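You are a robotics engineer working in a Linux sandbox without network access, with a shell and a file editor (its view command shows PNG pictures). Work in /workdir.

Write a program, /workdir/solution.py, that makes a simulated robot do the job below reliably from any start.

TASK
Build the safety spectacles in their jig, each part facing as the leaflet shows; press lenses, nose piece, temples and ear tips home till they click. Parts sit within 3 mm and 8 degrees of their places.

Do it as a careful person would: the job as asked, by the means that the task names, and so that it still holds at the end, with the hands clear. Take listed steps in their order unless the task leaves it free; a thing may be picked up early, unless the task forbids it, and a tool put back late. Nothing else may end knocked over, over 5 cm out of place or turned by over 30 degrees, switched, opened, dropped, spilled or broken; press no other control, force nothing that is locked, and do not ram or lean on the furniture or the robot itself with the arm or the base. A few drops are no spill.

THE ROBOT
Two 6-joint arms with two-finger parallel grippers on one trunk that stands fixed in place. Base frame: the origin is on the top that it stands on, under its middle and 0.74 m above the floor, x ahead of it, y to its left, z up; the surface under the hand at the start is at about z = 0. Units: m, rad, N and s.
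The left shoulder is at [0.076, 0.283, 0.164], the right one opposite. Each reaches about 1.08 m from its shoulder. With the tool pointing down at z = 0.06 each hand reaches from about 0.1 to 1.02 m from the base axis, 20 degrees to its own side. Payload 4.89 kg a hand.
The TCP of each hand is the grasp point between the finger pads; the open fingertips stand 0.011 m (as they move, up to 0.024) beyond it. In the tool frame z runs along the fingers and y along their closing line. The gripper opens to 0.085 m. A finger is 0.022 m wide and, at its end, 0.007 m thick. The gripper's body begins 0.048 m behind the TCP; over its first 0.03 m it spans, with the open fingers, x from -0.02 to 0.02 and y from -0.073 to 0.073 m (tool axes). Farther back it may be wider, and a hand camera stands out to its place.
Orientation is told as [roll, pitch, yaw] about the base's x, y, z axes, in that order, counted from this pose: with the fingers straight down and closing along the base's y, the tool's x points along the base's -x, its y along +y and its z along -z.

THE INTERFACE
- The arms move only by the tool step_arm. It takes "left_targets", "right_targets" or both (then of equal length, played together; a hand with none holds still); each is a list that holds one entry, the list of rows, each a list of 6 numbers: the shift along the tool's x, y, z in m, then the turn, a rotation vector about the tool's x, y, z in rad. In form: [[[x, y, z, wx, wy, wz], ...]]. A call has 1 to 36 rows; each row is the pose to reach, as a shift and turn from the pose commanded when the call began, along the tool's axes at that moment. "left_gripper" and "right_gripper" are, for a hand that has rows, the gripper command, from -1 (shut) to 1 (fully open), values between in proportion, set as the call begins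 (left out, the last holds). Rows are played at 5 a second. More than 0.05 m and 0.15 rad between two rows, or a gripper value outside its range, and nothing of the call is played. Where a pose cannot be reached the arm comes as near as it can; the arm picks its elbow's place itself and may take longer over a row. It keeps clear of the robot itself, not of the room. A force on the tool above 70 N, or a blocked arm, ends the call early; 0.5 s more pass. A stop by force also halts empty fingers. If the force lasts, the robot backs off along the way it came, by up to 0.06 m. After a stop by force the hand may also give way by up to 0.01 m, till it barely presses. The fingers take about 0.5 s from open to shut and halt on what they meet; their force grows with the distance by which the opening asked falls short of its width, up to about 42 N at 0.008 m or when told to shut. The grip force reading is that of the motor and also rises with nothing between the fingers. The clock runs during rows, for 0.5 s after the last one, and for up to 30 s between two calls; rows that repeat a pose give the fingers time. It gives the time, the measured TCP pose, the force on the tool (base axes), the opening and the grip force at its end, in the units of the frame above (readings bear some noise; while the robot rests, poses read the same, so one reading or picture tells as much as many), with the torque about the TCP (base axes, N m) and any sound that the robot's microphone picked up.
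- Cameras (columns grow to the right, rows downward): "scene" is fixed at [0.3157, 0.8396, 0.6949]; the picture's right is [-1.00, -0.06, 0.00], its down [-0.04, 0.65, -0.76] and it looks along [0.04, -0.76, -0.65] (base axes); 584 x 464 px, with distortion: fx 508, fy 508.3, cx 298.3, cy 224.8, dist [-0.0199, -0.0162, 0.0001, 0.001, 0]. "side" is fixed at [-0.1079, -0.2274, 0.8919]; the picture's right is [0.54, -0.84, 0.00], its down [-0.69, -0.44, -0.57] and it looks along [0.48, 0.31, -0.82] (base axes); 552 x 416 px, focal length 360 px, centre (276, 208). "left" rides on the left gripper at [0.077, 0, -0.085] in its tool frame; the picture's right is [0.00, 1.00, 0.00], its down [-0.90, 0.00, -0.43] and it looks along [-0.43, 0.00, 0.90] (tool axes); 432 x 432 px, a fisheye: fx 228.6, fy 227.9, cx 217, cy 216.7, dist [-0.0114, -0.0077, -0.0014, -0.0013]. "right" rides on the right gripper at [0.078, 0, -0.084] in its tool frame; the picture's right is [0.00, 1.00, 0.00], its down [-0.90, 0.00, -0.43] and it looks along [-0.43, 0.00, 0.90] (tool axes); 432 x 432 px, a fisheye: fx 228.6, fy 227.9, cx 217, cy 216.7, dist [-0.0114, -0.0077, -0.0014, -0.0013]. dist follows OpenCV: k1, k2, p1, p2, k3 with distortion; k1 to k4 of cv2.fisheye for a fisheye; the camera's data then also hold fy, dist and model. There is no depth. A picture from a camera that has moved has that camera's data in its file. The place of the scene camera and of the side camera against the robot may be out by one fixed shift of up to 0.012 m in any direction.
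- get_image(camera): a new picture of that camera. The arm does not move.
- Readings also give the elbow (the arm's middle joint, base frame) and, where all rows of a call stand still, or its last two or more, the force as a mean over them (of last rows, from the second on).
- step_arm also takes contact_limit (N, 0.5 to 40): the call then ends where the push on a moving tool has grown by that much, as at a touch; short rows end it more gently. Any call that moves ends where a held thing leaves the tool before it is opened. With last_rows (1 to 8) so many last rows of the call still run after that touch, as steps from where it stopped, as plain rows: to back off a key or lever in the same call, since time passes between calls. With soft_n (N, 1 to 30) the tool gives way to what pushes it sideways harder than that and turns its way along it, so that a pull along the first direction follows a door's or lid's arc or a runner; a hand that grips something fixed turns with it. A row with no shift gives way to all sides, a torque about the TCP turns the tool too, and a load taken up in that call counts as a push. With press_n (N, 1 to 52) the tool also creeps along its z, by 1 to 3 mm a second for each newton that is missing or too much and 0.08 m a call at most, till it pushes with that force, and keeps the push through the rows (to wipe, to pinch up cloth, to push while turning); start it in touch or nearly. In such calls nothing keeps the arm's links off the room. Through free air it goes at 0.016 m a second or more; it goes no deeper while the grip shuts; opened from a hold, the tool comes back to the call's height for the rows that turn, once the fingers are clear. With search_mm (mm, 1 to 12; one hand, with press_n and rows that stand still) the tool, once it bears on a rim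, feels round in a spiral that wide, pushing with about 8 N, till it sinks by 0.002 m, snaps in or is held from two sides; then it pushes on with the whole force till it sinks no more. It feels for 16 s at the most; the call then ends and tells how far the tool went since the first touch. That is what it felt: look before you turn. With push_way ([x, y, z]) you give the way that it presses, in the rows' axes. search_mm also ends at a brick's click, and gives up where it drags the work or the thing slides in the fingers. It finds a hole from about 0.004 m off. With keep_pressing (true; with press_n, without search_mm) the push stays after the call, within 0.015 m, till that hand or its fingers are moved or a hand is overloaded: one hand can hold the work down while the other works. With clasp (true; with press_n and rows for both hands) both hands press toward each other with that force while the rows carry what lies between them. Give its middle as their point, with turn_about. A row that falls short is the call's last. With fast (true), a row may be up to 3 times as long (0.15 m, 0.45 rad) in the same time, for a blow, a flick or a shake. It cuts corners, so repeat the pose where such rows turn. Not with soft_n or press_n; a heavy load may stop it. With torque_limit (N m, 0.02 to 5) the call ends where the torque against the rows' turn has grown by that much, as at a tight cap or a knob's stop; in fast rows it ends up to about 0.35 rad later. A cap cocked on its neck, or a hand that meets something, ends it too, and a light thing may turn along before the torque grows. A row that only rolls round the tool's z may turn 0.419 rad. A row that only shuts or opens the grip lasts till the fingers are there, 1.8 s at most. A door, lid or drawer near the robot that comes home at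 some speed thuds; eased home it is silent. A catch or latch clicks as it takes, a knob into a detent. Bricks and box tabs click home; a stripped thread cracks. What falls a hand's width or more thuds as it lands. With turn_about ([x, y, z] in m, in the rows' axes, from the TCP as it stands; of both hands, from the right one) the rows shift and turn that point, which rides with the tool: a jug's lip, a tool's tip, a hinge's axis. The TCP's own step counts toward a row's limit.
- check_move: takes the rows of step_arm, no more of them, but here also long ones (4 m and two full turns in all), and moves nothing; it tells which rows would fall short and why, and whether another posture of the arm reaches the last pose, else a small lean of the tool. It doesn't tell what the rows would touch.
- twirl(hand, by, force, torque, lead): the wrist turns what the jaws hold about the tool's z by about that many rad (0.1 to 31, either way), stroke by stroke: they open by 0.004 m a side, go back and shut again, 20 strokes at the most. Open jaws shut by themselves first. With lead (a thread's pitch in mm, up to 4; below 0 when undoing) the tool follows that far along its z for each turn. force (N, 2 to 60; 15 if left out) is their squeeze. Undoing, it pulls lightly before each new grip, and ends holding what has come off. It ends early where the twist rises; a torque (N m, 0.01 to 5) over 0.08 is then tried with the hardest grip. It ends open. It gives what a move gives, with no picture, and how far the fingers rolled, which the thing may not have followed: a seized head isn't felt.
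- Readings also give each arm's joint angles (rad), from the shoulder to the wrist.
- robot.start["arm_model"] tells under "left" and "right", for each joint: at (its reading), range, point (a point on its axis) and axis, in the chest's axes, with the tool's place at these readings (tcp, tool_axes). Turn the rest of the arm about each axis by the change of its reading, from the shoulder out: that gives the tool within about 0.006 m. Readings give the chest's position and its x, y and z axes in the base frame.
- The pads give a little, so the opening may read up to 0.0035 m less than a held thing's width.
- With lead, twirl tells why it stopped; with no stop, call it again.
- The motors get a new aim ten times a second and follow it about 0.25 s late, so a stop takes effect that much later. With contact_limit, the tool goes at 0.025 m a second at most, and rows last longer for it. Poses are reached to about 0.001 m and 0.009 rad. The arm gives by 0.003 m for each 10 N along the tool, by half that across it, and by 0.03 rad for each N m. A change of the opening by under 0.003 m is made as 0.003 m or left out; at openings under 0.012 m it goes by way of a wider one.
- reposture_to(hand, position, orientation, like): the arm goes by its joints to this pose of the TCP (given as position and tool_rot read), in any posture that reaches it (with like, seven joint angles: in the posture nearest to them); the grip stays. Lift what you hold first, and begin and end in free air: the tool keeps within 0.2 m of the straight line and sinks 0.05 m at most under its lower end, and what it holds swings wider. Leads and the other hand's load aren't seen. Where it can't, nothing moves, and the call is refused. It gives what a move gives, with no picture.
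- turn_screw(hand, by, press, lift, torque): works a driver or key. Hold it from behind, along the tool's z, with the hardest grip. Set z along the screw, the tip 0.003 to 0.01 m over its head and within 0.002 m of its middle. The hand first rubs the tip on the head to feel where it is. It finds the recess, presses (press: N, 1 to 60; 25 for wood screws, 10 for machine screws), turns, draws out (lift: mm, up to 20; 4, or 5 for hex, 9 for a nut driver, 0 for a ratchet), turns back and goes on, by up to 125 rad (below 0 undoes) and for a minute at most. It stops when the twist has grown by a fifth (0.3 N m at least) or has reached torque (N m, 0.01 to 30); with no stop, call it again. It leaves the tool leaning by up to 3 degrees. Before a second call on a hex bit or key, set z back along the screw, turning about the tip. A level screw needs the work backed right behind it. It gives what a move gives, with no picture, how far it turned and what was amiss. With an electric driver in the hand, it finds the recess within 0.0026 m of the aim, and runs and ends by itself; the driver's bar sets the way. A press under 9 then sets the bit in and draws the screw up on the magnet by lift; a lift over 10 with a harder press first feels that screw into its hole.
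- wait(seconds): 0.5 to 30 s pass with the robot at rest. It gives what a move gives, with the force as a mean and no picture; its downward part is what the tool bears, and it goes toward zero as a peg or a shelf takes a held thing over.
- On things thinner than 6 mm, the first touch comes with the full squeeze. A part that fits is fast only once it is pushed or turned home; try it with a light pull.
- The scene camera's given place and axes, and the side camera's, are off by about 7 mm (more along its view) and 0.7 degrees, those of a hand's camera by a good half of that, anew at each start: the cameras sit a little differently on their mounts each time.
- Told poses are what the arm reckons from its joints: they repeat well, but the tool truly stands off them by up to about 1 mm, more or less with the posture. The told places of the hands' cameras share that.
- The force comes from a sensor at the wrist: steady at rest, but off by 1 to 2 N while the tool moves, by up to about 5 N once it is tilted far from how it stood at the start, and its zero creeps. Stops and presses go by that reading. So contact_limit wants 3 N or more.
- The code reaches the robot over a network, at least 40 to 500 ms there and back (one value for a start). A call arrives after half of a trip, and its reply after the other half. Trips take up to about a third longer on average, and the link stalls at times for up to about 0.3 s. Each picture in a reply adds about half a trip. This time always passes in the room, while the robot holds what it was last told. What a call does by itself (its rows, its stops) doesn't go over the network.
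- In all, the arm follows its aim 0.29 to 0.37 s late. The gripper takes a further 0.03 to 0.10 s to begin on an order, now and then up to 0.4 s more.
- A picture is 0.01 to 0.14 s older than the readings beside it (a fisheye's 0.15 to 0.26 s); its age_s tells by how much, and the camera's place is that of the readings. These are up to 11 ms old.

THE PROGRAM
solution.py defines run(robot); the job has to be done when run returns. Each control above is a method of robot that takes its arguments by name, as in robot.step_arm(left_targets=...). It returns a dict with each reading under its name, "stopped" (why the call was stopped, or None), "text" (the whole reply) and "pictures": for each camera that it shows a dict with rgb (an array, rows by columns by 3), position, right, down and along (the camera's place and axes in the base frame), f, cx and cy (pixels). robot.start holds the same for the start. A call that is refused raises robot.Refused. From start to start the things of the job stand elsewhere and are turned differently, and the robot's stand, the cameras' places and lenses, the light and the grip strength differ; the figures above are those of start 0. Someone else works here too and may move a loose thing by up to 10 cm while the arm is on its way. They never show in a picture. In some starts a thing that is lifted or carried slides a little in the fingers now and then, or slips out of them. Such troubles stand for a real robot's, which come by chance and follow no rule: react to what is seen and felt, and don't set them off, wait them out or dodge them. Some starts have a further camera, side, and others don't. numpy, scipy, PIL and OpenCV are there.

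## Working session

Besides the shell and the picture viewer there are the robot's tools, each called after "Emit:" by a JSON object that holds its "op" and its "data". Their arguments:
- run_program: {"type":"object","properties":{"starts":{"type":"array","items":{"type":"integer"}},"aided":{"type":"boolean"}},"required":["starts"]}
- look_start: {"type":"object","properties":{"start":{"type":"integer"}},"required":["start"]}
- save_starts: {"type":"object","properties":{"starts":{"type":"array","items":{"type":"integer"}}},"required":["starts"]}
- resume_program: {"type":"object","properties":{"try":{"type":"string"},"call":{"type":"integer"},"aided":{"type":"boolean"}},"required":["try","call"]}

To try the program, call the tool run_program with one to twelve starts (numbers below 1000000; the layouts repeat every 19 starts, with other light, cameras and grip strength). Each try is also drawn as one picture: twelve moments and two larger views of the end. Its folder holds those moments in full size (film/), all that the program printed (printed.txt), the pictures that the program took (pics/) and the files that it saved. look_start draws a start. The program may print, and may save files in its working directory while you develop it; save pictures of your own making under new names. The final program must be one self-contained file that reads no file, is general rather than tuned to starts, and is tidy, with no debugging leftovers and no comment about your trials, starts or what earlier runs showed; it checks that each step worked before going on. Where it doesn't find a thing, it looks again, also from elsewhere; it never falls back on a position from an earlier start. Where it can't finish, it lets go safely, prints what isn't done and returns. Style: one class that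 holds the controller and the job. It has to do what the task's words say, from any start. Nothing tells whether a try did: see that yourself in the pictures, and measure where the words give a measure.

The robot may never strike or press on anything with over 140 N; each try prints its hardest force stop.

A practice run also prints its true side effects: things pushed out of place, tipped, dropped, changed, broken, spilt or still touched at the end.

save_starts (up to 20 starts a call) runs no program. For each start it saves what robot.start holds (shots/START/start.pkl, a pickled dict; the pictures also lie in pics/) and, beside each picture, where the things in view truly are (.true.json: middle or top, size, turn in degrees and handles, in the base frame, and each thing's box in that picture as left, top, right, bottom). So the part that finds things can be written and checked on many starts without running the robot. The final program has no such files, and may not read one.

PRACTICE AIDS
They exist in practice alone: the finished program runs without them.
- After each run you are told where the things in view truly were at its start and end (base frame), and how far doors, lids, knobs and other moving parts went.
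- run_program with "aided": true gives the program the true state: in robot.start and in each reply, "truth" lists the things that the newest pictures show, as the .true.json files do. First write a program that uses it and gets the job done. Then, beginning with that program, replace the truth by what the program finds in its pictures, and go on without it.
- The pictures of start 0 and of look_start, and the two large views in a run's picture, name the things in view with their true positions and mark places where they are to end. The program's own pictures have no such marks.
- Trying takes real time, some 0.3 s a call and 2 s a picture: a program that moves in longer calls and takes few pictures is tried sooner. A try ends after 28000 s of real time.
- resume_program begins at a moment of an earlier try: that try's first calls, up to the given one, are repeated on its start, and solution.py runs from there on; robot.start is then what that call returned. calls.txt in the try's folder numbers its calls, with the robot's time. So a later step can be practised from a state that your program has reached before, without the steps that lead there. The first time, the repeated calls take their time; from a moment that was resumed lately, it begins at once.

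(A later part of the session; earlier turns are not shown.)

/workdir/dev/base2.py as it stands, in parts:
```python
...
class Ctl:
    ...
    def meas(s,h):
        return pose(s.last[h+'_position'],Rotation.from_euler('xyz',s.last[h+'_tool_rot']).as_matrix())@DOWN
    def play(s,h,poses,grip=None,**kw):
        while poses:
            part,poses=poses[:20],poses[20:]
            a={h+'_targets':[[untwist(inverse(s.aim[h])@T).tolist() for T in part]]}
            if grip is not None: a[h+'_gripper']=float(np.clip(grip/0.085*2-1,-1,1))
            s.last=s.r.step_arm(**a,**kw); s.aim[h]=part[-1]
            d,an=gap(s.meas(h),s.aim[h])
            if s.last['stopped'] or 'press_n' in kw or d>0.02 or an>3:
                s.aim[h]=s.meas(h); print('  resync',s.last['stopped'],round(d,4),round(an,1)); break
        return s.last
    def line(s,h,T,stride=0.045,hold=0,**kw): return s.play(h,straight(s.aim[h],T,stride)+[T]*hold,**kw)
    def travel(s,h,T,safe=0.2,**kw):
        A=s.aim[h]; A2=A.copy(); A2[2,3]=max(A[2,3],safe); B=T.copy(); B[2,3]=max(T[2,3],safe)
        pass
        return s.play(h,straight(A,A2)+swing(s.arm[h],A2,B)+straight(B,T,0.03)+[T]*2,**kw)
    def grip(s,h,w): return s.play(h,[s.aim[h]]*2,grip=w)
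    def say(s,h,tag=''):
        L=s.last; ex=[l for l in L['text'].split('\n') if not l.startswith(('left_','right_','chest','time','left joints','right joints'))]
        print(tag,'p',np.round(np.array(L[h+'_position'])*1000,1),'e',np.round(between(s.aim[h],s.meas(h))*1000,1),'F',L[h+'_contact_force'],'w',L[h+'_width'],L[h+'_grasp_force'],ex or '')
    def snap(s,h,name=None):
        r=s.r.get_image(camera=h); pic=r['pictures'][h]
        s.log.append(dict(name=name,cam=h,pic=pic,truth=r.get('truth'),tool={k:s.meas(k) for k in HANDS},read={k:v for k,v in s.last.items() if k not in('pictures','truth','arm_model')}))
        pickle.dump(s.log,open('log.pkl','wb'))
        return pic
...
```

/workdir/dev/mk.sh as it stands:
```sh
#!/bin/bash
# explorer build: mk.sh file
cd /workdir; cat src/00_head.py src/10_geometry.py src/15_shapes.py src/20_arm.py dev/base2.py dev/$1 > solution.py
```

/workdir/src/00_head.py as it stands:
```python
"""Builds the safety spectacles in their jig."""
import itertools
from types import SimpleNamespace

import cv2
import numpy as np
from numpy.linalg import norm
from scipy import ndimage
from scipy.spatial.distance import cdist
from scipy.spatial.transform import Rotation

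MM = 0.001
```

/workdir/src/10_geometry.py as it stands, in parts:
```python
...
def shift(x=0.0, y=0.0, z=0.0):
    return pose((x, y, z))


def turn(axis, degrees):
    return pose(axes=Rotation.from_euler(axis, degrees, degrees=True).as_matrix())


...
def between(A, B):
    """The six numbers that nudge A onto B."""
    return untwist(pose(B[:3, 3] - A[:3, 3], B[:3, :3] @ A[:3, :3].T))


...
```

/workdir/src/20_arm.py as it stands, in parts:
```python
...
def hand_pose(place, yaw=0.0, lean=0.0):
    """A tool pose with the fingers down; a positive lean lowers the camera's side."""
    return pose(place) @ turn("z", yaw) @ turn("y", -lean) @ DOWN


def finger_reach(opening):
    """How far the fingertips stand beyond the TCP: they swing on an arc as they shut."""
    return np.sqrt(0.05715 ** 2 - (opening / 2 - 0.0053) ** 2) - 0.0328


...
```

```bash
cd /workdir; tail -3 runs/008_start0/calls.txt; cat > dev/e8.py <<'E'
def tr(c,name):
    r=c.r.get_image(camera='scene'); print('   TRUE',[(t['centre'],t['yaw'],t['tilt']) for t in r['truth'] if t['name']==name])
def run(robot):
    c=Ctl(robot); h='right'
    F=shift(.3,.1505,.026)@turn('z',-90)
    def fetch(P,g,opening,up=0.04):
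        G=P@g
        c.travel(h,shift(z=up)@G,0.22,grip=opening); c.line(h,G,0.01); c.grip(h,0); c.say(h,'gripped'); c.line(h,shift(z=up)@G,0.01)
    def dz(G): print('   d',np.round(between(G,c.meas(h))*1000,1))
    P=shift(.222,.096,.006)@turn('z',90)@turn('x',15)@shift(0,.009,-.003)
    g=hand_pose([0,0.0055,0.0046+finger_reach(.012)],90)
    fetch(P,g,0.03)
    G=F@shift(0,.009,.0056)@g
    c.travel(h,shift(z=0.012)@G,0.12); c.snap(h,'nose_above'); tr(c,'nose piece')
    c.line(h,shift(z=-0.002)@G,0.001,contact_limit=4); c.say(h,'touch'); dz(G); tr(c,'nose piece')
    for f in (5,10,15,20,30):
        c.play(h,[c.aim[h]]*4,press_n=f); c.say(h,f'press{f}'); dz(G)
    tr(c,'nose piece')
    c.grip(h,0.02); c.line(h,shift(z=0.03)@G,0.01); tr(c,'nose piece'); c.snap(h,'nose_done')
    H=shift(.325,-.103,.012)@turn('z',-111)
    for y,sx,gz,off in ((-.034,-1,0.07,0),(.038,1,0.09,0.002)):
        P=H@shift(-.06,y,0); print(P[:3,3])
        g=hand_pose([0,0.001,gz+finger_reach(.004)],90)
        fetch(P,g,0.025,0.06)
        G=F@shift(sx*.0665,.009+off,.0075)@g
        c.travel(h,shift(z=0.012)@G,0.27); c.snap(h,'temple_above'); tr(c,'safety frame temple')
        c.line(h,shift(z=-0.002)@G,0.001,contact_limit=4); c.say(h,'touch'); dz(G); tr(c,'safety frame temple')
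        if off: c.play(h,[c.aim[h]]*4,press_n=20,search_mm=4); c.say(h,'search'); dz(G)
        for f in (5,10,15,20,30,40):
            c.play(h,[c.aim[h]]*4,press_n=f); c.say(h,f'press{f}'); dz(G)
        tr(c,'safety frame temple')
        c.grip(h,0.02); c.line(h,shift(z=0.07)@G,0.01); tr(c,'safety frame temple'); c.snap(h,'temple_done')
E
sed -i "s/; print('  resync',s.last\['stopped'\],round(d,4),round(an,1)); break/; (s.last['stopped'] or 'press_n' in kw) or print('  resync',round(d,4),round(an,1)); break/; s/s.last\['stopped'\] or 'press_n' in kw or d>0.02 or an>3/s.last['stopped'] or 'press_n' in kw or d>0.003 or an>3/" dev/base2.py
sed -i "s/ex=\[l for l in/ex=[l[:200].replace('the force on the tool changed by as much as was asked; the commanded pose now lies on the row','').replace(\"'s line, as far along as the tool got\",'') for l in/" dev/base2.py
dev/mk.sh e8.py
```

```text
51 83.2 s step_arm
52 83.4 s get_image
53 83.7 s get_image
```

Emit:
{"op": "resume_program", "data": {"try": "008_start0", "call": 53, "aided": true}}

```text
start 0: the program ran to its end; ended at 193 s after 62 calls; force stops 0; side effects: none; picture: runs/009_start0/film.png
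truly, at the start (base frame, m): side shield middle [0.184, -0.105, 0.017], turned 89.0 degrees; side shield middle [0.18, 0.041, 0.017], turned -112.0 degrees; nose piece middle [0.222, 0.096, 0.006], turned 90.0 degrees; safety lens middle [0.348, 0.402, 0.025], turned -109.0 degrees; safety frame temple middle [0.315, -0.035, 0.066], turned -111.0 degrees; ear tip middle [0.267, -0.145, 0.034], turned -111.0 degrees; safety lens middle [0.319, 0.317, 0.025], turned -109.0 degrees; safety frame temple middle [0.383, -0.061, 0.066], turned -111.0 degrees; ear tip middle [0.335, -0.171, 0.034], turned -111.0 degrees; leaflet middle [0.555, 0.065, 0.133], turned -92.0 degrees; sealed screw box middle [0.67, 0.674, 0.105], turned -86.0 degrees; temple holder middle [0.325, -0.103, 0.015], turned -111.0 degrees; sealed poly bag box middle [0.68, -0.37, 0.035], turned -93.0 degrees
truly, at the end (base frame, m): side shield middle [0.184, -0.105, 0.017], turned 89.0 degrees; side shield middle [0.18, 0.041, 0.017], turned -112.0 degrees; nose piece middle [0.301, 0.15, 0.035], turned -90.0 degrees; safety lens middle [0.3, 0.117, 0.031], turned -91.0 degrees; safety frame temple middle [0.243, 0.217, 0.022], turned -90.0 degrees; ear tip middle [0.267, -0.145, 0.034], turned -111.0 degrees; safety lens middle [0.3, 0.183, 0.031], turned -90.0 degrees; safety frame temple middle [0.309, 0.084, 0.088], turned -90.0 degrees; ear tip middle [0.335, -0.171, 0.034], turned -111.0 degrees; safety frame front middle [0.3, 0.15, 0.03], turned -90.0 degrees; leaflet middle [0.555, 0.065, 0.133], turned -92.0 degrees; temple holder middle [0.325, -0.103, 0.015], turned -111.0 degrees; lens rest middle [0.305, 0.369, 0.011], turned -109.0 degrees; sealed screw box middle [0.67,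 0.674, 0.105], turned -86.0 degrees
17.8 135.6] e [0. 0. 0. 0. 0. 0.] F [-1.1, -1.2, 10.9] w 0.004 38.1 
   d [ 0.6  0.8  7.8 -7.  -3.  -4. ]
press15 p [310.7 217.5 135.6] e [0. 0. 0. 0. 0. 0.] F [-0.9, -0.9, 14.7] w 0.004 37.3 
   d [ 0.7  0.5  7.8 -3.  -2.  -1. ]
press20 p [310.7 217.7 135.6] e [0. 0. 0. 0. 0. 0.] F [-0.7, -1.2, 19.3] w 0.004 37.9 
   d [ 0.7  0.7  7.8 -3.  -4.  -1. ]
press30 p [310.4 218.3 135.6] e [0. 0. 0. 0. 0. 0.] F [-1.4, -2.9, 29.6] w 0.004 37.8 
   d [ 0.4  1.3  7.8 -4.  -7.  -3. ]
press40 p [311.  218.6 135.2] e [0. 0. 0. 0. 0. 0.] F [-3.4, -4.2, 40.0] w 0.004 37.7 
   d [ 1.   1.6  7.4 -5.  -5.  -4. ]
   TRUE [([0.312, 0.218, 0.095], -90.0, 1), ([0.383, -0.061, 0.066], -111.0, 0)]
  resync 0.019 0.3
   TRUE [([0.243, 0.217, 0.022], -90.0, 111), ([0.383, -0.061, 0.066], -111.0, 0)]
[ 0.38197813 -0.06060316  0.012     ]
gripped p [384.1 -60.8 126.7] e [1.2 0.2 0.4 1.1 2.8 6.5] F [0.2, 0.1, 0.7] w 0.0035 37.4 
   TRUE [([0.243, 0.217, 0.022], -90.0, 111), ([0.312, 0.083, 0.099], -90.0, 0)]
touch p [312.7  83.8 155.1] e [0. 0. 0. 0. 0. 0.] F [-0.4, 0.1, 0.6] w 0.0035 37.3 ['stopped in row 9 (right hand): ']
   d [ 0.7 -0.2  7.3  0.   0.  -2. ]
   TRUE [([0.243, 0.217, 0.022], -90.0, 111), ([0.311, 0.084, 0.095], -90.0, 0)]
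search p [309.2  82.5 148.6] e [0. 0. 0. 0. 0. 0.] F [1.4, 0.3, 1.2] w 0.0035 37.2 ['the right tool went since the first touch: [-0.0035, -0.0015, -0.0065]', 'heard: snap', 'stopped in row 4 (right hand): it sank and bears again, or is held from two sides; the commanded pose is now the measured one']
   d [-2.8 -1.5  0.8  7.  -0.  -2. ]
press5 p [309.4  82.8 148.6] e [0. 0. 0. 0. 0. 0.] F [0.1, -0.4, 4.4] w 0.0035 37.0 
   d [-2.6 -1.2  0.8  5.  -0.  -2. ]
press10 p [309.7  83.2 148.7] e [0. 0. 0. 0. 0. 0.] F [-0.8, -1.6, 11.6] w 0.0035 37.1 
   d [-2.3 -0.8  0.9  5.   2.  -2. ]
press15 p [309.7  83.2 148.7] e [0. 0. 0. 0. 0. 0.] F [-0.2, -1.7, 17.0] w 0.0035 36.6 
   d [-2.3 -0.8  0.9  7.   2.  -2. ]
press20 p [309.9  83.5 148.7] e [0. 0. 0. 0. 0. 0.] F [-1.4, -2.7, 19.0] w 0.0035 37.7 
   d [-2.1 -0.5  0.9  5.   2.  -2. ]
press30 p [310.1  83.4 148.6] e [0. 0. 0. 0. 0. 0.] F [-0.9, -3.0, 30.0] w 0.0035 37.1 
   d [-1.9 -0.6  0.8  9.  -2.  -2. ]
press40 p [310.9  83.5 148.4] e [0. 0. 0. 0. 0. 0.] F [-2.0, -4.5, 41.0] w 0.0035 37.2 
   d [-1.1 -0.5  0.6  9.  -5.  -2. ]
   TRUE [([0.243, 0.217, 0.022], -90.0, 111), ([0.309, 0.084, 0.088], -90.0, 1)]
  resync 0.0174 0.0
   TRUE [([0.243, 0.217, 0.022], -90.0, 111), ([0.309, 0.084, 0.088], -90.0, 0)]
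```

```bash
cd /workdir; cut -c1-260 runs/009_start0/printed.txt | head -34
```

```text
gripped p [215.3  95.9  35. ] e [ 0.6 -0.1  0.2  3.9  0.2  2.6] F [0.2, 0.2, 1.0] w 0.0128 42.0 
   TRUE [([0.301, 0.15, 0.047], -90.0, 0)]
touch p [314.3 150.5  62.3] e [0. 0. 0. 0. 0. 0.] F [-0.2, 0.1, 0.6] w 0.0128 41.9 ['stopped in row 13 (right hand): ']
   d [-0.2  0.   1.8  3.  -3.   5. ]
   TRUE [([0.3, 0.15, 0.037], -90.0, 0)]
press5 p [314.5 150.7  62.2] e [0. 0. 0. 0. 0. 0.] F [-0.6, -1.5, 4.5] w 0.0128 41.7 
   d [ 0.   0.2  1.7  3.  -3.   5. ]
press10 p [314.8 150.8  62.1] e [0. 0. 0. 0. 0. 0.] F [-1.8, -2.8, 9.2] w 0.0128 41.8 
   d [ 0.3  0.3  1.6  3.  -3.   5. ]
press15 p [315.  150.9  62.3] e [0. 0. 0. 0. 0. 0.] F [-2.9, -5.0, 16.4] w 0.0128 41.6 
   d [ 0.5  0.4  1.8  3.  -2.   7. ]
press20 p [315.  150.9  62.2] e [0. 0. 0. 0. 0. 0.] F [-3.5, -5.6, 19.0] w 0.0128 42.0 
   d [ 0.5  0.4  1.7  3.  -2.   7. ]
press30 p [314.8 150.7  61.1] e [0. 0. 0. 0. 0. 0.] F [-4.5, -7.9, 29.0] w 0.0128 41.8 ['heard: snap']
   d [0.3 0.2 0.6 3.  0.  7. ]
   TRUE [([0.3, 0.151, 0.035], -90.0, 0)]
  resync 0.0124 0.3
   TRUE [([0.3, 0.15, 0.035], -90.0, 0)]
[ 0.31476034 -0.03480066  0.012     ]
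gripped p [314.7 -35.  107. ] e [-1.   0.2  0.7 -2.9 -2.1 -1.5] F [-0.4, 0.7, 0.4] w 0.004 37.6 
   TRUE [([0.311, 0.217, 0.099], -90.0, 0), ([0.383, -0.061, 0.066], -111.0, 0)]
touch p [310.4 217.3 135.7] e [0. 0. 0. 0. 0. 0.] F [0.2, 0.0, 0.8] w 0.004 37.8 ['stopped in row 9 (right hand): ']
   d [ 0.4  0.3  7.9 -5.  -4.  -2. ]
   TRUE [([0.311, 0.217, 0.095], -90.0, 0), ([0.383, -0.061, 0.066], -111.0, 0)]
press5 p [310.5 217.5 135.7] e [0. 0. 0. 0. 0. 0.] F [-0.7, -1.0, 6.3] w 0.004 37.5 
   d [ 0.5  0.5  7.9 -5.  -4.  -2. ]
press10 p [310.6 217.8 135.6] e [0. 0. 0. 0. 0. 0.] F [-1.1, -1.2, 10.9] w 0.004 38.1 
   d [ 0.6  0.8  7.8 -7.  -3.  -4. ]
press15 p [310.7 217.5 135.6] e [0. 0. 0. 0. 0. 0.] F [-0.9, -0.9, 14.7] w 0.004 37.3 
   d [ 0.7  0.5  7.8 -3.  -2.  -1. ]
press20 p [310.7 217.7 135.6] e [0. 0. 0. 0. 0. 0.] F [-0.7, -1.2, 19.3] w 0.004 37.9 
   d [ 0.7  0.7  7.8 -3.  -4.  -1. ]
press30 p [310.4 218.3 135.6] e [0. 0. 0. 0. 0. 0.] F [-1.4, -2.9, 29.6] w 0.004 37.8 
   d [ 0.4  1.3  7.8 -4.  -7.  -3. ]
```

```bash
cd /workdir; grep -n get_image runs/009_start0/calls.txt | head -20; cat > dev/e9.py <<'E'
def tr(c,*names):
    r=c.r.get_image(camera='scene'); print('   TRUE',[(t['centre'],t['yaw'],t['tilt']) for t in r['truth'] if t['name'] in names])
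def run(robot):
    c=Ctl(robot); h='right'
    c.line(h,shift(z=0.03)@c.aim[h],hold=2)
    F=shift(.3,.1505,.026)@turn('z',-90)
    def fetch(P,g,opening,up=0.04):
        G=P@g
        c.travel(h,shift(z=up)@G,0.27,grip=opening); c.line(h,G,0.01); c.grip(h,0); c.say(h,'gripped'); c.line(h,shift(z=up)@G,0.01)
    def dz(G): print('   d',np.round(between(G,c.meas(h))*1000,1))
    H=shift(.325,-.103,.012)@turn('z',-111)
    for y,sx,gz,off in ((-.034,-1,0.07,-.001),(.038,1,0.07,-0.001)):
        P=H@shift(-.06,y,0)
        g=hand_pose([0,0.001,gz+finger_reach(.004)],90)
        fetch(P,g,0.025,0.06)
        G=F@shift(sx*.0665,.009+off,.0075)@g
        c.travel(h,shift(z=0.012)@G,0.27); c.snap(h,'temple_above'); tr(c,'safety frame temple')
        c.line(h,shift(z=-0.002)@G,0.001,contact_limit=4); c.say(h,'touch'); dz(G); tr(c,'safety frame temple')
        c.play(h,[c.aim[h]]*4,press_n=30,search_mm=4); c.say(h,'search'); dz(G)
        c.line(h,shift(z=0.002)@c.aim[h],0.001,hold=2); c.say(h,'pull'); dz(G); tr(c,'safety frame temple','safety frame front')
        c.grip(h,0.02); c.line(h,shift(z=0.07)@G,0.01); tr(c,'safety frame temple'); c.snap(h,'temple_done')
E
dev/mk.sh e9.py
```

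```text
7:7 15.2 s get_image
9:9 19.1 s get_image
15:15 27.9 s get_image
19:19 33.2 s get_image
29:29 48.1 s get_image
30:30 48.4 s get_image
36:36 61.1 s get_image
38:38 62.9 s get_image
42:42 67.4 s get_image
52:52 83.4 s get_image
53:53 83.7 s get_image
61:61 102.8 s get_image
62:62 103.1 s get_image
64:64 106.7 s get_image
70:70 115.5 s get_image
73:73 119.7 s get_image
74:74 120.0 s get_image
80:80 133.4 s get_image
81:81 133.7 s get_image
83:83 136.4 s get_image
```

Emit:
{"op": "resume_program", "data": {"try": "009_start0", "call": 74, "aided": true}}

```text
start 0: the program ran to its end; ended at 206 s after 33 calls; force stops 0; side effects: none; picture: runs/010_start0/film.png
truly, at the start (base frame, m): side shield middle [0.184, -0.105, 0.017], turned 89.0 degrees; side shield middle [0.18, 0.041, 0.017], turned -112.0 degrees; nose piece middle [0.222, 0.096, 0.006], turned 90.0 degrees; safety lens middle [0.348, 0.402, 0.025], turned -109.0 degrees; safety frame temple middle [0.315, -0.035, 0.066], turned -111.0 degrees; ear tip middle [0.267, -0.145, 0.034], turned -111.0 degrees; safety lens middle [0.319, 0.317, 0.025], turned -109.0 degrees; safety frame temple middle [0.383, -0.061, 0.066], turned -111.0 degrees; ear tip middle [0.335, -0.171, 0.034], turned -111.0 degrees; leaflet middle [0.555, 0.065, 0.133], turned -92.0 degrees; sealed screw box middle [0.67, 0.674, 0.105], turned -86.0 degrees; temple holder middle [0.325, -0.103, 0.015], turned -111.0 degrees; sealed poly bag box middle [0.68, -0.37, 0.035], turned -93.0 degrees
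truly, at the end (base frame, m): side shield middle [0.184, -0.105, 0.017], turned 89.0 degrees; side shield middle [0.18, 0.041, 0.017], turned -112.0 degrees; nose piece middle [0.3, 0.15, 0.035], turned -90.0 degrees; safety lens middle [0.299, 0.118, 0.031], turned -90.0 degrees; safety frame temple middle [0.311, 0.215, 0.09], turned -90.0 degrees; ear tip middle [0.267, -0.145, 0.034], turned -111.0 degrees; safety lens middle [0.3, 0.184, 0.031], turned -90.0 degrees; safety frame temple middle [0.308, 0.084, 0.09], turned -90.0 degrees; ear tip middle [0.335, -0.17, 0.034], turned -111.0 degrees; safety frame front middle [0.3, 0.151, 0.03], turned -90.0 degrees; temple holder middle [0.325, -0.103, 0.015], turned -111.0 degrees; leaflet middle [0.555, 0.065, 0.133], turned -92.0 degrees; lens rest middle [0.305, 0.369, 0.011], turned -109.0 degrees; sealed screw box middle [0.67, 0.674, 0.105], turned -86.0 degrees
gripped p [315.1 -35.  106.6] e [-0.6  0.2  0.3 -0.7 -1.9 -1.5] F [0.1, 0.1, -0.3] w 0.004 37.7 
   TRUE [([0.309, 0.217, 0.1], -90.0, 0), ([0.383, -0.061, 0.066], -111.0, 0)]
touch p [309.1 217.1 129.6] e [0. 0. 0. 0. 0. 0.] F [-0.9, 0.4, -0.4] w 0.004 37.8 ['stopped in row 15 (right hand): ']
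   d [ 0.1  0.1  1.8 -2.  -2.  -2. ]
   TRUE [([0.309, 0.217, 0.09], -90.0, 0), ([0.383, -0.061, 0.066], -111.0, 0)]
search p [309.1 216.6 129.2] e [0. 0. 0. 0. 0. 0.] F [0.5, 1.1, 7.4] w 0.004 37.7 ['the right tool went since the first touch: [0.0, -0.0006, -0.0003]']
   d [  0.1  -0.4   1.4   5.   -0.  -16. ]
pull p [309.1 216.4 129.6] e [ 0.  -0.2 -1.6 -5.   0.1  9. ] F [0.0, 1.7, 3.4] w 0.004 37.5 
   d [ 0.1 -0.6  1.8  0.   0.  -7. ]
   TRUE [([0.31, 0.216, 0.089], -90.0, 1), ([0.383, -0.061, 0.066], -111.0, 0), ([0.3, 0.151, 0.03], -91.0, 0)]
  resync 0.0039 0.7
   TRUE [([0.311, 0.215, 0.09], -93.0, 2), ([0.383, -0.061, 0.066], -111.0, 0)]
gripped p [384.2 -60.7 106.5] e [1.3 0.3 0.2 1.4 3.7 5.5] F [-0.8, 0.5, 0.3] w 0.004 37.5 
   TRUE [([0.311, 0.215, 0.09], -93.0, 2), ([0.309, 0.084, 0.1], -90.0, 0)]
touch p [309.8  84.1 130.2] e [0. 0. 0. 0. 0. 0.] F [0.0, 0.6, 0.6] w 0.004 37.7 ['stopped in row 15 (right hand): ']
   d [ 0.8  0.1  2.4 -2.   0.  -2. ]
   TRUE [([0.311, 0.215, 0.09], -93.0, 2), ([0.309, 0.084, 0.09], -90.0, 0)]
search p [309.3  84.5 129.7] e [0. 0. 0. 0. 0. 0.] F [0.4, -1.1, 6.1] w 0.004 37.9 ['the right tool went since the first touch: [-0.0005, 0.0002, -0.0003]']
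   d [ 0.3  0.5  1.9 -2.  -3.  -9. ]
pull p [309.   84.5 129.7] e [-0.3  0.  -2.  -2.   0.   9. ] F [1.0, -0.6, 4.1] w 0.004 37.5 
   d [ 0.   0.5  1.9 -4.  -3.  -0. ]
   TRUE [([0.311, 0.215, 0.09], -90.0, 4), ([0.308, 0.085, 0.089], -90.0, 0), ([0.3, 0.151, 0.03], -90.0, 0)]
  resync 0.0038 0.7
   TRUE [([0.311, 0.215, 0.09], -90.0, 4), ([0.308, 0.084, 0.09], -90.0, 0)]
```

```bash
cd /workdir; python - <<'E'
s=open('dev/e9.py').read()
s=s.replace("c.play(h,[c.aim[h]]*4,press_n=30,search_mm=4); c.say(h,'search'); dz(G)","c.line(h,shift(z=-0.016)@c.aim[h],0.001,contact_limit=38); c.say(h,'press'); dz(G)")
open('dev/e9.py','w').write(s)
E
dev/mk.sh e9.py
```

```text
(no output)
```

Emit:
{"op": "resume_program", "data": {"try": "009_start0", "call": 74, "aided": true}}

```text
start 0: the program ran to its end; ended at 180 s after 33 calls; force stops 0; side effects: none; picture: runs/011_start0/film.png
truly, at the start (base frame, m): side shield middle [0.184, -0.105, 0.017], turned 89.0 degrees; side shield middle [0.18, 0.041, 0.017], turned -112.0 degrees; nose piece middle [0.222, 0.096, 0.006], turned 90.0 degrees; safety lens middle [0.348, 0.402, 0.025], turned -109.0 degrees; safety frame temple middle [0.315, -0.035, 0.066], turned -111.0 degrees; ear tip middle [0.267, -0.145, 0.034], turned -111.0 degrees; safety lens middle [0.319, 0.317, 0.025], turned -109.0 degrees; safety frame temple middle [0.383, -0.061, 0.066], turned -111.0 degrees; ear tip middle [0.335, -0.171, 0.034], turned -111.0 degrees; leaflet middle [0.555, 0.065, 0.133], turned -92.0 degrees; sealed screw box middle [0.67, 0.674, 0.105], turned -86.0 degrees; temple holder middle [0.325, -0.103, 0.015], turned -111.0 degrees; sealed poly bag box middle [0.68, -0.37, 0.035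], turned -93.0 degrees
truly, at the end (base frame, m): side shield middle [0.184, -0.105, 0.017], turned 89.0 degrees; side shield middle [0.18, 0.041, 0.017], turned -112.0 degrees; nose piece middle [0.301, 0.15, 0.035], turned -89.0 degrees; safety lens middle [0.3, 0.117, 0.031], turned -90.0 degrees; safety frame temple middle [0.309, 0.217, 0.088], turned -90.0 degrees; ear tip middle [0.267, -0.146, 0.034], turned -111.0 degrees; safety lens middle [0.3, 0.183, 0.031], turned -90.0 degrees; safety frame temple middle [0.31, 0.084, 0.088], turned -90.0 degrees; ear tip middle [0.334, -0.171, 0.034], turned -111.0 degrees; safety frame front middle [0.3, 0.15, 0.03], turned -90.0 degrees; temple holder middle [0.325, -0.103, 0.015], turned -111.0 degrees; leaflet middle [0.555, 0.065, 0.133], turned -92.0 degrees; lens rest middle [0.305, 0.369, 0.011], turned -109.0 degrees; sealed screw box middle [0.67, 0.674, 0.105], turned -86.0 degrees
gripped p [315.3 -35.  107.3] e [-0.4  0.2  1.  -0.7 -1.9 -1.5] F [0.5, 0.0, -0.4] w 0.004 38.0 
   TRUE [([0.309, 0.217, 0.099], -90.0, 0), ([0.383, -0.061, 0.066], -111.0, 0)]
touch p [309.  217.3 130.4] e [0. 0. 0. 0. 0. 0.] F [-0.4, 1.1, 0.7] w 0.004 37.5 ['stopped in row 15 (right hand): ']
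   d [ 0.   0.3  2.6 -2.  -3.  -5. ]
   TRUE [([0.309, 0.217, 0.09], -90.0, 0), ([0.383, -0.061, 0.066], -111.0, 0)]
  resync 0.0148 0.2
press p [309.5 218.1 129.2] e [0. 0. 0. 0. 0. 0.] F [-3.5, -3.4, 32.0] w 0.004 37.9 ['heard: snap']
   d [ 0.5  1.1  1.4 -2.   0.  -5. ]
pull p [309.8 218.  129.2] e [ 0.3 -0.1 -2.   0.   0.   0. ] F [-3.5, -3.1, 27.7] w 0.004 37.7 
   d [ 0.8  1.   1.4 -2.   0.  -5. ]
   TRUE [([0.31, 0.218, 0.088], -90.0, 1), ([0.383, -0.061, 0.066], -111.0, 0), ([0.3, 0.151, 0.031], -90.0, 1)]
  resync 0.0144 0.3
   TRUE [([0.309, 0.217, 0.088], -90.0, 0), ([0.383, -0.061, 0.066], -111.0, 0)]
gripped p [382.1 -61.2 105. ] e [-0.8 -0.2 -1.3 -0.8  3.5 -2.5] F [-0.1, 0.2, 0.1] w 0.004 37.2 
   TRUE [([0.309, 0.217, 0.088], -90.0, 0), ([0.309, 0.084, 0.1], -90.0, 0)]
touch p [309.   84.1 128.1] e [0. 0. 0. 0. 0. 0.] F [-0.5, 0.3, 0.4] w 0.004 37.8 ['stopped in row 14 (right hand): ']
   d [ 0.   0.1  0.3  0.   1.  -5. ]
   TRUE [([0.309, 0.217, 0.088], -90.0, 0), ([0.309, 0.084, 0.09], -90.0, 0)]
  resync 0.0148 0.1
press p [309.3  84.7 126.9] e [0. 0. 0. 0. 0. 0.] F [-3.9, -6.6, 36.0] w 0.004 37.5 ['heard: snap']
   d [ 0.3  0.7 -0.9 -2.   1.  -5. ]
pull p [309.4  84.7 126.9] e [ 0.1  0.  -2.  -0.  -1.   0. ] F [-3.3, -6.5, 31.3] w 0.004 38.1 
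   d [ 0.4  0.7 -0.9 -2.   0.  -5. ]
   TRUE [([0.309, 0.217, 0.088], -90.0, 0), ([0.31, 0.084, 0.088], -90.0, 0), ([0.3, 0.151, 0.03], -90.0, 0)]
  resync 0.0148 0.2
   TRUE [([0.309, 0.217, 0.088], -90.0, 0), ([0.31, 0.084, 0.088], -90.0, 0)]
```

```bash
cd /workdir; tail -1 runs/011_start0/calls.txt; cat >> dev/base2.py <<'E'
def exact(c,h,T,n=2):
    for _ in range(n):
        c.aim[h]=c.meas(h); c.line(h,T,0.02,hold=2)
    c.aim[h]=c.meas(h)
def tr(c,*names):
    r=c.r.get_image(camera='scene'); print('   TRUE',[(t['centre'],t['yaw'],t['tilt']) for t in r['truth'] if t['name'] in names])
E
cat > dev/e10.py <<'E'
def run(robot):
    c=Ctl(robot); h='right'
    c.line(h,shift(z=0.03)@c.aim[h],hold=2)
    F=shift(.3,.1503,.026)@turn('z',-90)
    def fetch(P,g,opening,up=0.04):
        G=P@g
        c.travel(h,shift(z=up)@G,0.27,grip=opening); exact(c,h,G); c.grip(h,0); c.say(h,'gripped'); c.line(h,shift(z=up)@G,0.01)
    def dz(G): return np.round(between(G,c.meas(h))*1000,1)
    P=shift(.184,-.105,0)@turn('z',89)@shift(0,.011,0)
    g=hand_pose([0,0.003,0.010],90,30)@shift(z=-finger_reach(.009))
    fetch(P,g,0.03)
    S=F@shift(.0665,.009,.0075)
    c.travel(h,S@shift(0,.0026,.125)@g,0.3); c.snap(h,'shield_above'); tr(c,'side shield','safety frame temple')
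    for dx in (0,.0005,.001,.0015,.002,.003,-.0005,-.001,-.0015,-.002,-.003):
        G=S@shift(dx,.0026,.115)@g
        exact(c,h,shift(z=0.004)@G)
        c.line(h,shift(z=-0.008)@G,0.001,contact_limit=3); print(dx,dz(G),c.last['stopped'] and 'stop',c.last[h+'_contact_force']); tr(c,'safety frame front')
        c.line(h,shift(z=0.006)@G,0.004)
    tr(c,'side shield','safety frame temple','safety frame front')
E
dev/mk.sh e10.py
```

```text
107 180.1 s get_image
```

Emit:
{"op": "resume_program", "data": {"try": "011_start0", "call": 107, "aided": true}}

```text
start 0: the program ran to its end; ended at 298 s after 68 calls; force stops 0; side effects: wj shield0 is still touched; picture: runs/012_start0/film.png
truly, at the start (base frame, m): side shield middle [0.184, -0.105, 0.017], turned 89.0 degrees; side shield middle [0.18, 0.041, 0.017], turned -112.0 degrees; nose piece middle [0.222, 0.096, 0.006], turned 90.0 degrees; safety lens middle [0.348, 0.402, 0.025], turned -109.0 degrees; safety frame temple middle [0.315, -0.035, 0.066], turned -111.0 degrees; ear tip middle [0.267, -0.145, 0.034], turned -111.0 degrees; safety lens middle [0.319, 0.317, 0.025], turned -109.0 degrees; safety frame temple middle [0.383, -0.061, 0.066], turned -111.0 degrees; ear tip middle [0.335, -0.171, 0.034], turned -111.0 degrees; leaflet middle [0.555, 0.065, 0.133], turned -92.0 degrees; sealed screw box middle [0.67, 0.674, 0.105], turned -86.0 degrees; temple holder middle [0.325, -0.103, 0.015], turned -111.0 degrees; sealed poly bag box middle [0.68, -0.37, 0.035], turned -93.0 degrees
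truly, at the end (base frame, m): side shield middle [0.3, 0.087, 0.172], turned -90.0 degrees; side shield middle [0.18, 0.041, 0.017], turned -112.0 degrees; nose piece middle [0.301, 0.15, 0.035], turned -89.0 degrees; safety lens middle [0.3, 0.117, 0.031], turned -90.0 degrees; safety frame temple middle [0.309, 0.217, 0.088], turned -90.0 degrees; ear tip middle [0.267, -0.146, 0.034], turned -111.0 degrees; safety lens middle [0.3, 0.183, 0.031], turned -90.0 degrees; safety frame temple middle [0.309, 0.084, 0.088], turned -90.0 degrees; ear tip middle [0.334, -0.171, 0.034], turned -111.0 degrees; safety frame front middle [0.3, 0.15, 0.03], turned -90.0 degrees; temple holder middle [0.325, -0.103, 0.015], turned -111.0 degrees; leaflet middle [0.555, 0.065, 0.133], turned -92.0 degrees; lens rest middle [0.305, 0.369, 0.011], turned -109.0 degrees; sealed screw box middle [0.67, 0.674, 0.105], turned -86.0 degrees; safety frame bench lamp switch middle [0.737, 0.803, 0.341], turned to 20.0 degrees (shut 0.0, open 20.0)
truly, parts that move: safety frame bench lamp switch turns from 0 (shut) to 20 (open) degrees: 20 at the start, 20 to 20 on the way, 20 at the end
gripped p [ 182.4 -105.2   30.7] e [0. 0. 0. 0. 0. 0.] F [0.8, 0.0, 0.7] w 0.0091 41.8 
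   TRUE [([0.301, 0.084, 0.176], -90.0, 0), ([0.18, 0.041, 0.017], -112.0, 0), ([0.309, 0.217, 0.088], -90.0, 0), ([0.31, 0.084, 0.088], -90.0, 0)]
0 [-0.7  0.  -7.6  6.9  0.6  2. ] None [-0.6, 0.0, 0.2]
   TRUE [([0.3, 0.15, 0.03], -90.0, 0)]
0.0005 [-0.5 -0.4 -8.  -1.7 -0.4  3. ] None [-0.5, -0.1, -0.5]
   TRUE [([0.3, 0.15, 0.03], -90.0, 0)]
0.001 [ 0.4 -0.4 -8.3 -1.7  0.6  2. ] None [-0.7, 0.2, 0.0]
   TRUE [([0.3, 0.15, 0.03], -90.0, 0)]
0.0015 [ 0.4  0.  -8.  -1.7  0.6  2. ] None [-1.1, 0.7, 0.1]
   TRUE [([0.3, 0.15, 0.03], -90.0, 0)]
0.002 [ 0.3  0.4 -7.9 -1.7 -0.4 -6. ] None [-1.3, 0.7, -1.4]
   TRUE [([0.3, 0.149, 0.03], -90.0, 0)]
0.003 [-0.6  0.  -7.9 -1.7 -0.4  2. ] None [-0.6, 0.1, 0.2]
   TRUE [([0.3, 0.149, 0.031], -90.0, 1)]
-0.0005 [ 0.5  0.  -7.8 -0.9 -0.4  2.5] None [-0.5, 1.1, -0.9]
   TRUE [([0.3, 0.15, 0.03], -90.0, 0)]
-0.001 [-0.  -0.2 -7.9 -1.7  0.6  2. ] None [-0.2, 0.0, -1.1]
   TRUE [([0.3, 0.15, 0.03], -90.0, 0)]
-0.0015 [ 0.3 -0.2 -7.9  2.6 -0.4 -3.5] None [-1.2, 0.7, -0.2]
   TRUE [([0.3, 0.15, 0.03], -90.0, 0)]
-0.002 [ 0.2 -0.1 -2.   1.7 -1.4 -3. ] stop [-0.3, -0.2, -0.7]
   TRUE [([0.3, 0.15, 0.03], -90.0, 0)]
-0.003 [0.1 0.1 0.3 4.3 3.6 0.5] stop [-0.4, 0.7, 0.0]
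   TRUE [([0.3, 0.15, 0.03], -90.0, 0)]
   TRUE [([0.3, 0.087, 0.172], -90.0, 0), ([0.18, 0.041, 0.017], -112.0, 0), ([0.309, 0.217, 0.088], -90.0, 0), ([0.309, 0.084, 0.088], -90.0, 0), ([0.3, 0.15, 0.03], -90.0, 0)]
```

```bash
cd /workdir; tail -1 runs/012_start0/calls.txt; cat > dev/e11.py <<'E'
def run(robot):
    c=Ctl(robot); h='right'
    F=shift(.3,.1503,.026)@turn('z',-90)
    def fetch(P,g,opening,up=0.04):
        G=P@g
        c.travel(h,shift(z=up)@G,0.27,grip=opening); exact(c,h,G); c.grip(h,0); c.say(h,'gripped'); c.line(h,shift(z=up)@G,0.01)
    def dz(G): return np.round(between(G,c.meas(h))*1000,1)
    g=hand_pose([0,0.003,0.010],90,30)@shift(z=-finger_reach(.009))
    def slide(S):
        exact(c,h,S@shift(0,.0026,.119)@g)
        c.line(h,S@shift(0,.0026,.105)@g,0.002,contact_limit=3); c.say(h,'in')
        c.line(h,S@shift(0,.0005,.08)@g,0.004,contact_limit=3); c.say(h,'80'); tr(c,'safety frame front')
        c.line(h,S@shift(0,.0,.04)@g,0.004,contact_limit=3); c.say(h,'40'); tr(c,'safety frame front')
        c.line(h,S@shift(0,.0,.01)@g,0.004,contact_limit=3); c.say(h,'10'); tr(c,'safety frame front')
        c.line(h,S@shift(0,.0,-.003)@g,0.0015,contact_limit=3); c.say(h,'0'); print(dz(S@g)); tr(c,'safety frame front','side shield')
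        c.grip(h,0.016); c.line(h,c.aim[h]@shift(z=-0.01),0.005); c.line(h,S@shift(0,-.05,.06)@g,0.01); tr(c,'safety frame front','side shield'); c.snap(h,'shield_done')
    slide(F@shift(.0665,.009,.0075))
    fetch(shift(.18,.041,0)@turn('z',-112)@shift(0,.011,0),g,0.03)
    S=F@shift(-.0665,.009,.0075)
    c.travel(h,S@shift(0,.0026,.125)@g,0.3); slide(S)
    H=shift(.325,-.103,.012)@turn('z',-111)
    g=hand_pose([0,0.0,0.008+finger_reach(.009)],90)
    fetch(H@shift(.06,-.034,0),g,0.03)
    c.travel(h,S@shift(0,.0026,.125)@g,0.3); c.snap(h,'tip_above'); tr(c,'ear tip')
    for dx,dy in ((0,0),(1,0),(2,0),(-1,0),(-2,0),(0,1),(0,2),(0,-1),(0,-2),(0,0)):
        G=S@shift(dx*MM,.0026+dy*MM,.115)@g
        exact(c,h,shift(z=0.004)@G); e=dz(G)
        c.line(h,shift(z=-0.02)@G,0.001,contact_limit=3); print(dx,dy,e[:2],dz(G),c.last['stopped'] and 'stop',c.last[h+'_contact_force']); tr(c,'safety frame front')
        if dx or dy or e is None: pass
        c.line(h,shift(z=0.006)@G,0.004); c.say(h,'out')
    tr(c,'ear tip','safety frame temple','safety frame front')
E
dev/mk.sh e11.py
```

```text
175 297.6 s get_image
```

Emit:
{"op": "resume_program", "data": {"try": "012_start0", "call": 175, "aided": true}}

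```text
start 0: the program ran to its end; ended at 435 s after 97 calls; force stops 0; side effects: wj tip0 is still touched; picture: runs/013_start0/film.png
truly, at the start (base frame, m): side shield middle [0.184, -0.105, 0.017], turned 89.0 degrees; side shield middle [0.18, 0.041, 0.017], turned -112.0 degrees; nose piece middle [0.222, 0.096, 0.006], turned 90.0 degrees; safety lens middle [0.348, 0.402, 0.025], turned -109.0 degrees; safety frame temple middle [0.315, -0.035, 0.066], turned -111.0 degrees; ear tip middle [0.267, -0.145, 0.034], turned -111.0 degrees; safety lens middle [0.319, 0.317, 0.025], turned -109.0 degrees; safety frame temple middle [0.383, -0.061, 0.066], turned -111.0 degrees; ear tip middle [0.335, -0.171, 0.034], turned -111.0 degrees; leaflet middle [0.555, 0.065, 0.133], turned -92.0 degrees; sealed screw box middle [0.67, 0.674, 0.105], turned -86.0 degrees; temple holder middle [0.325, -0.103, 0.015], turned -111.0 degrees; sealed poly bag box middle [0.68, -0.37, 0.035], turned -93.0 degrees
truly, at the end (base frame, m): side shield middle [0.305, 0.091, 0.053], turned -90.0 degrees; side shield middle [0.158, 0.074, 0.005], turned 4.0 degrees; nose piece middle [0.309, 0.158, 0.043], turned -89.0 degrees; safety lens middle [0.309, 0.126, 0.036], turned -90.0 degrees; safety frame temple middle [0.314, 0.221, 0.101], turned -90.0 degrees; ear tip middle [0.307, 0.217, 0.176], turned -90.0 degrees; safety lens middle [0.308, 0.192, 0.041], turned -89.0 degrees; safety frame temple middle [0.315, 0.088, 0.091], turned -90.0 degrees; ear tip middle [0.334, -0.171, 0.034], turned -111.0 degrees; safety frame front middle [0.309, 0.159, 0.037], turned -90.0 degrees; lens rest middle [0.305, 0.369, 0.011], turned -109.0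 degrees; leaflet middle [0.555, 0.065, 0.133], turned -92.0 degrees; temple holder middle [0.325, -0.103, 0.015], turned -111.0 degrees; steel test ball middle [0.218, 0.532, 0.012], turned -108.0 degrees; odds tin middle [0.218, 0.532, 0.009], turned -108.0 degrees; sealed screw box middle [0.67, 0.674, 0.105], turned -86.0 degrees
truly, parts that move: safety frame bench lamp switch turns from 0 (shut) to 20 (open) degrees: 20 at the start, 20 to 20 on the way, 20 at the end
0), ([0.3, 0.15, 0.03], -90.0, 0)]
gripped p [ 272.  -147.2   44.3] e [-0.2 -0.9  0.2  0.5 -9.8  0. ] F [0.1, 0.5, -0.8] w 0.0091 41.8 
  resync 0.0031 0.6
   TRUE [([0.304, 0.216, 0.181], -89.0, 1), ([0.334, -0.171, 0.034], -111.0, 0)]
0 0 [0.3 0. ] [ 0.  -0.4 -4.6  3.   3.   5. ] stop [0.4, 0.9, -1.0]
   TRUE [([0.3, 0.15, 0.03], -90.0, 0)]
out p [311.7 216.9 187.4] e [ 0.1  0.1  0.6 -4.  -7.  -4. ] F [1.0, 0.1, -1.1] w 0.0091 42.0 
1 0 [0.2 0.1] [ 0.4  0.3 -0.1 -5.   2.   5. ] stop [-0.1, 0.9, 0.2]
   TRUE [([0.307, 0.151, 0.034], -90.0, 3)]
out p [311.1 215.4 187. ] e [-0.5 -0.4  0.2  5.  -5.  -5. ] F [0.7, 1.2, -1.5] w 0.0091 42.0 
2 0 [0.2 0.5] [ 0.3  0.4 -0.   4.   2.  -3. ] stop [0.1, 0.8, 0.7]
   TRUE [([0.308, 0.151, 0.034], -90.0, 3)]
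out p [311.7 215.1 186.5] e [ 0.1  0.3 -0.3 -4.  -7.  -5. ] F [0.4, 0.0, -0.4] w 0.0091 41.0 
-1 0 [0.  0.6] [ 0.3  0.4 -1.6 -3.  -0.   3. ] stop [0.2, 1.1, -0.4]
   TRUE [([0.309, 0.153, 0.034], -89.0, 3)]
out p [311.  217.  186.2] e [-0.6 -0.8 -0.6  6.   2.  -5. ] F [0.0, 0.5, -0.2] w 0.0091 41.6 
-2 0 [-1.   0.3] [ 0.4 -0.3 -1.6 -2.  -5.  -2. ] stop [-0.2, 0.6, 0.3]
   TRUE [([0.309, 0.154, 0.034], -90.0, 4)]
out p [311.  219.2 186.2] e [-0.6  0.4 -0.6  5.   5.  -2. ] F [-0.2, 0.6, -1.2] w 0.0091 42.2 
0 1 [-0.6  0.3] [-0.1  0.6 -1.7 -3.   4.  -2. ] stop [0.3, 0.2, -0.5]
   TRUE [([0.309, 0.152, 0.034], -89.0, 3)]
out p [312.3 216.3 187. ] e [-0.3 -0.5  0.2  3.  -3.  -2. ] F [0.2, 0.1, -1.4] w 0.0091 41.4 
0 2 [0.4 0.4] [ 0.6  0.5 -1.4 -2.   4.   3. ] stop [-0.4, 0.8, 1.1]
   TRUE [([0.311, 0.153, 0.034], -89.0, 3)]
out p [312.9 216.4 186.4] e [-0.7 -0.4 -0.4 -2.   4.   3. ] F [-0.1, 0.2, -1.3] w 0.0091 42.0 
0 -1 [ 0.7 -0.3] [ 0.  -0.1 -1.6 -2.   1.   3. ] stop [0.1, 0.5, -0.2]
   TRUE [([0.308, 0.152, 0.034], -88.0, 3)]
out p [310.2 216.6 186.2] e [-0.4 -0.2 -0.6  7.   3.   3. ] F [-0.5, 0.1, -2.1] w 0.0091 42.3 
0 -2 [-0.1 -0.1] [ 0.1  0.  -1.6 -1.  -0.   3. ] stop [-0.2, 0.2, -0.2]
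   TRUE [([0.307, 0.152, 0.034], -89.0, 4)]
out p [309.5 216.8 185.9] e [-0.1  0.  -0.9 -1.   2.   3. ] F [-0.3, -0.2, -1.9] w 0.0091 41.9 
0 0 [-0.1 -0.7] [ 0.3 -0.3 -1.8 -0.   2.   4. ] stop [-0.2, 0.8, 0.1]
   TRUE [([0.309, 0.152, 0.034], -89.0, 3)]
out p [311.9 216.8 186.2] e [ 0.3  0.  -0.6  0.   2.  -5. ] F [-0.1, -0.3, -1.2] w 0.0091 41.7 
   TRUE [([0.314, 0.221, 0.101], -90.0, 6), ([0.307, 0.217, 0.176], -90.0, 0), ([0.315, 0.088, 0.091], -90.0, 6), ([0.334, -0.171, 0.034], -111.0, 0), ([0.309, 0.159, 0.037], -90.0, 6)]
```

```bash
cd /workdir; cut -c1-260 runs/013_start0/printed.txt | head -30; ls runs/013_start0/pics | head -30
```

```text
in p [302.7  83.4 169.7] e [ 0.3 -0.4  0.1  4.3  1.6 -0.5] F [-1.0, 0.4, 0.4] w 0.0091 41.8 
80 p [300.2  83.3 144.7] e [-0.1 -0.5  0.1  4.3  1.6 -0.5] F [-0.9, 0.2, -0.6] w 0.0091 42.2 
   TRUE [([0.3, 0.15, 0.03], -90.0, 0)]
40 p [300.2  83.1 105.1] e [ 0.4 -0.7  0.5  4.3  1.6  0.5] F [-0.7, 0.6, -0.5] w 0.0091 41.8 
   TRUE [([0.3, 0.15, 0.03], -90.0, 0)]
10 p [300.6  83.8  74.7] e [0.8 0.  0.1 4.3 1.6 0.5] F [-0.8, 0.0, 0.5] w 0.0091 41.8 
   TRUE [([0.3, 0.15, 0.03], -90.0, 0)]
0 p [300.3  83.6  64.6] e [0. 0. 0. 0. 0. 0.] F [-0.8, 0.3, 0.0] w 0.0091 41.4 ['stopped in row 9 (right hand): ']
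[ 0.5 -0.2  0.   4.3 -1.4 -0.5]
   TRUE [([0.298, 0.084, 0.052], -90.0, 0), ([0.18, 0.041, 0.017], -112.0, 0), ([0.3, 0.15, 0.03], -90.0, 0)]
   TRUE [([0.298, 0.084, 0.051], -90.0, 0), ([0.18, 0.041, 0.017], -112.0, 0), ([0.3, 0.15, 0.03], -90.0, 0)]
gripped p [182.1  40.8  30.6] e [0. 0. 0. 0. 0. 0.] F [-0.3, 0.6, -0.9] w 0.0091 41.2 
  resync 0.1918 16.6
  resync 0.1937 16.6
  resync 0.1938 16.6
  resync 0.0397 3.3
in p [215.3  88.3 299.6] e [0. 0. 0. 0. 0. 0.] F [-1.4, 0.1, -1.5] w 0.0091 42.0 ['right hand out of reach, approached as far as the arm can: row 2 (row 2: the arm would meet the other arm; short by 0.003 m and 0.0 rad)']
  resync 0.0795 6.0
80 p [215.3  88.3 299.6] e [0. 0. 0. 0. 0. 0.] F [-1.3, 0.2, -1.3] w 0.0091 42.0 ['right hand out of reach, approached as far as the arm can: row 1 (row 1: the arm would meet the other arm; short by 0.004 m and 0.0 rad)']
   TRUE [([0.3, 0.15, 0.03], -90.0, 0)]
  resync 0.0788 5.3
40 p [215.3  88.3 299.6] e [0. 0. 0. 0. 0. 0.] F [-1.3, 0.3, -1.3] w 0.0091 41.5 ['right hand out of reach, approached as far as the arm can: row 1 (row 1: the arm would meet the other arm; short by 0.004 m and 0.0 rad)']
   TRUE [([0.3, 0.15, 0.03], -90.0, 0)]
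  resync 0.079 4.8
10 p [215.3  88.3 299.6] e [0. 0. 0. 0. 0. 0.] F [-1.3, 0.5, -1.3] w 0.0091 41.5 ['right hand out of reach, approached as far as the arm can: row 1 (row 1: the arm would meet the other arm; short by 0.004 m and 0.0 rad)']
   TRUE [([0.3, 0.15, 0.03], -90.0, 0)]
  resync 0.03 1.8
0 p [215.3  88.3 299.6] e [0. 0. 0. 0. 0. 0.] F [-1.4, 0.2, -1.1] w 0.0091 42.0 ['right hand out of reach, approached as far as the arm can: row 3 (row 3: the arm would meet the other arm; short by 0.004 m and 0.0 rad)']
[ -84.5 -128.5  235.     2.4   10.4 -289.5]
   TRUE [([0.298, 0.084, 0.051], -90.0, 0), ([0.213, 0.089, 0.287], -106.0, 1), ([0.3, 0.15, 0.03], -90.0, 0)]
216_scene.json
216_scene.png
221_scene.json
221_scene.png
223_scene.json
223_scene.png
225_scene.json
225_scene.png
227_scene.json
227_scene.png
231_scene.json
231_scene.png
232_right.json
232_right.png
244_scene.json
244_scene.png
246_scene.json
246_scene.png
248_scene.json
248_scene.png
250_scene.json
250_scene.png
254_scene.json
254_scene.png
255_right.json
255_right.png
262_right.json
262_right.png
263_scene.json
263_scene.png
```

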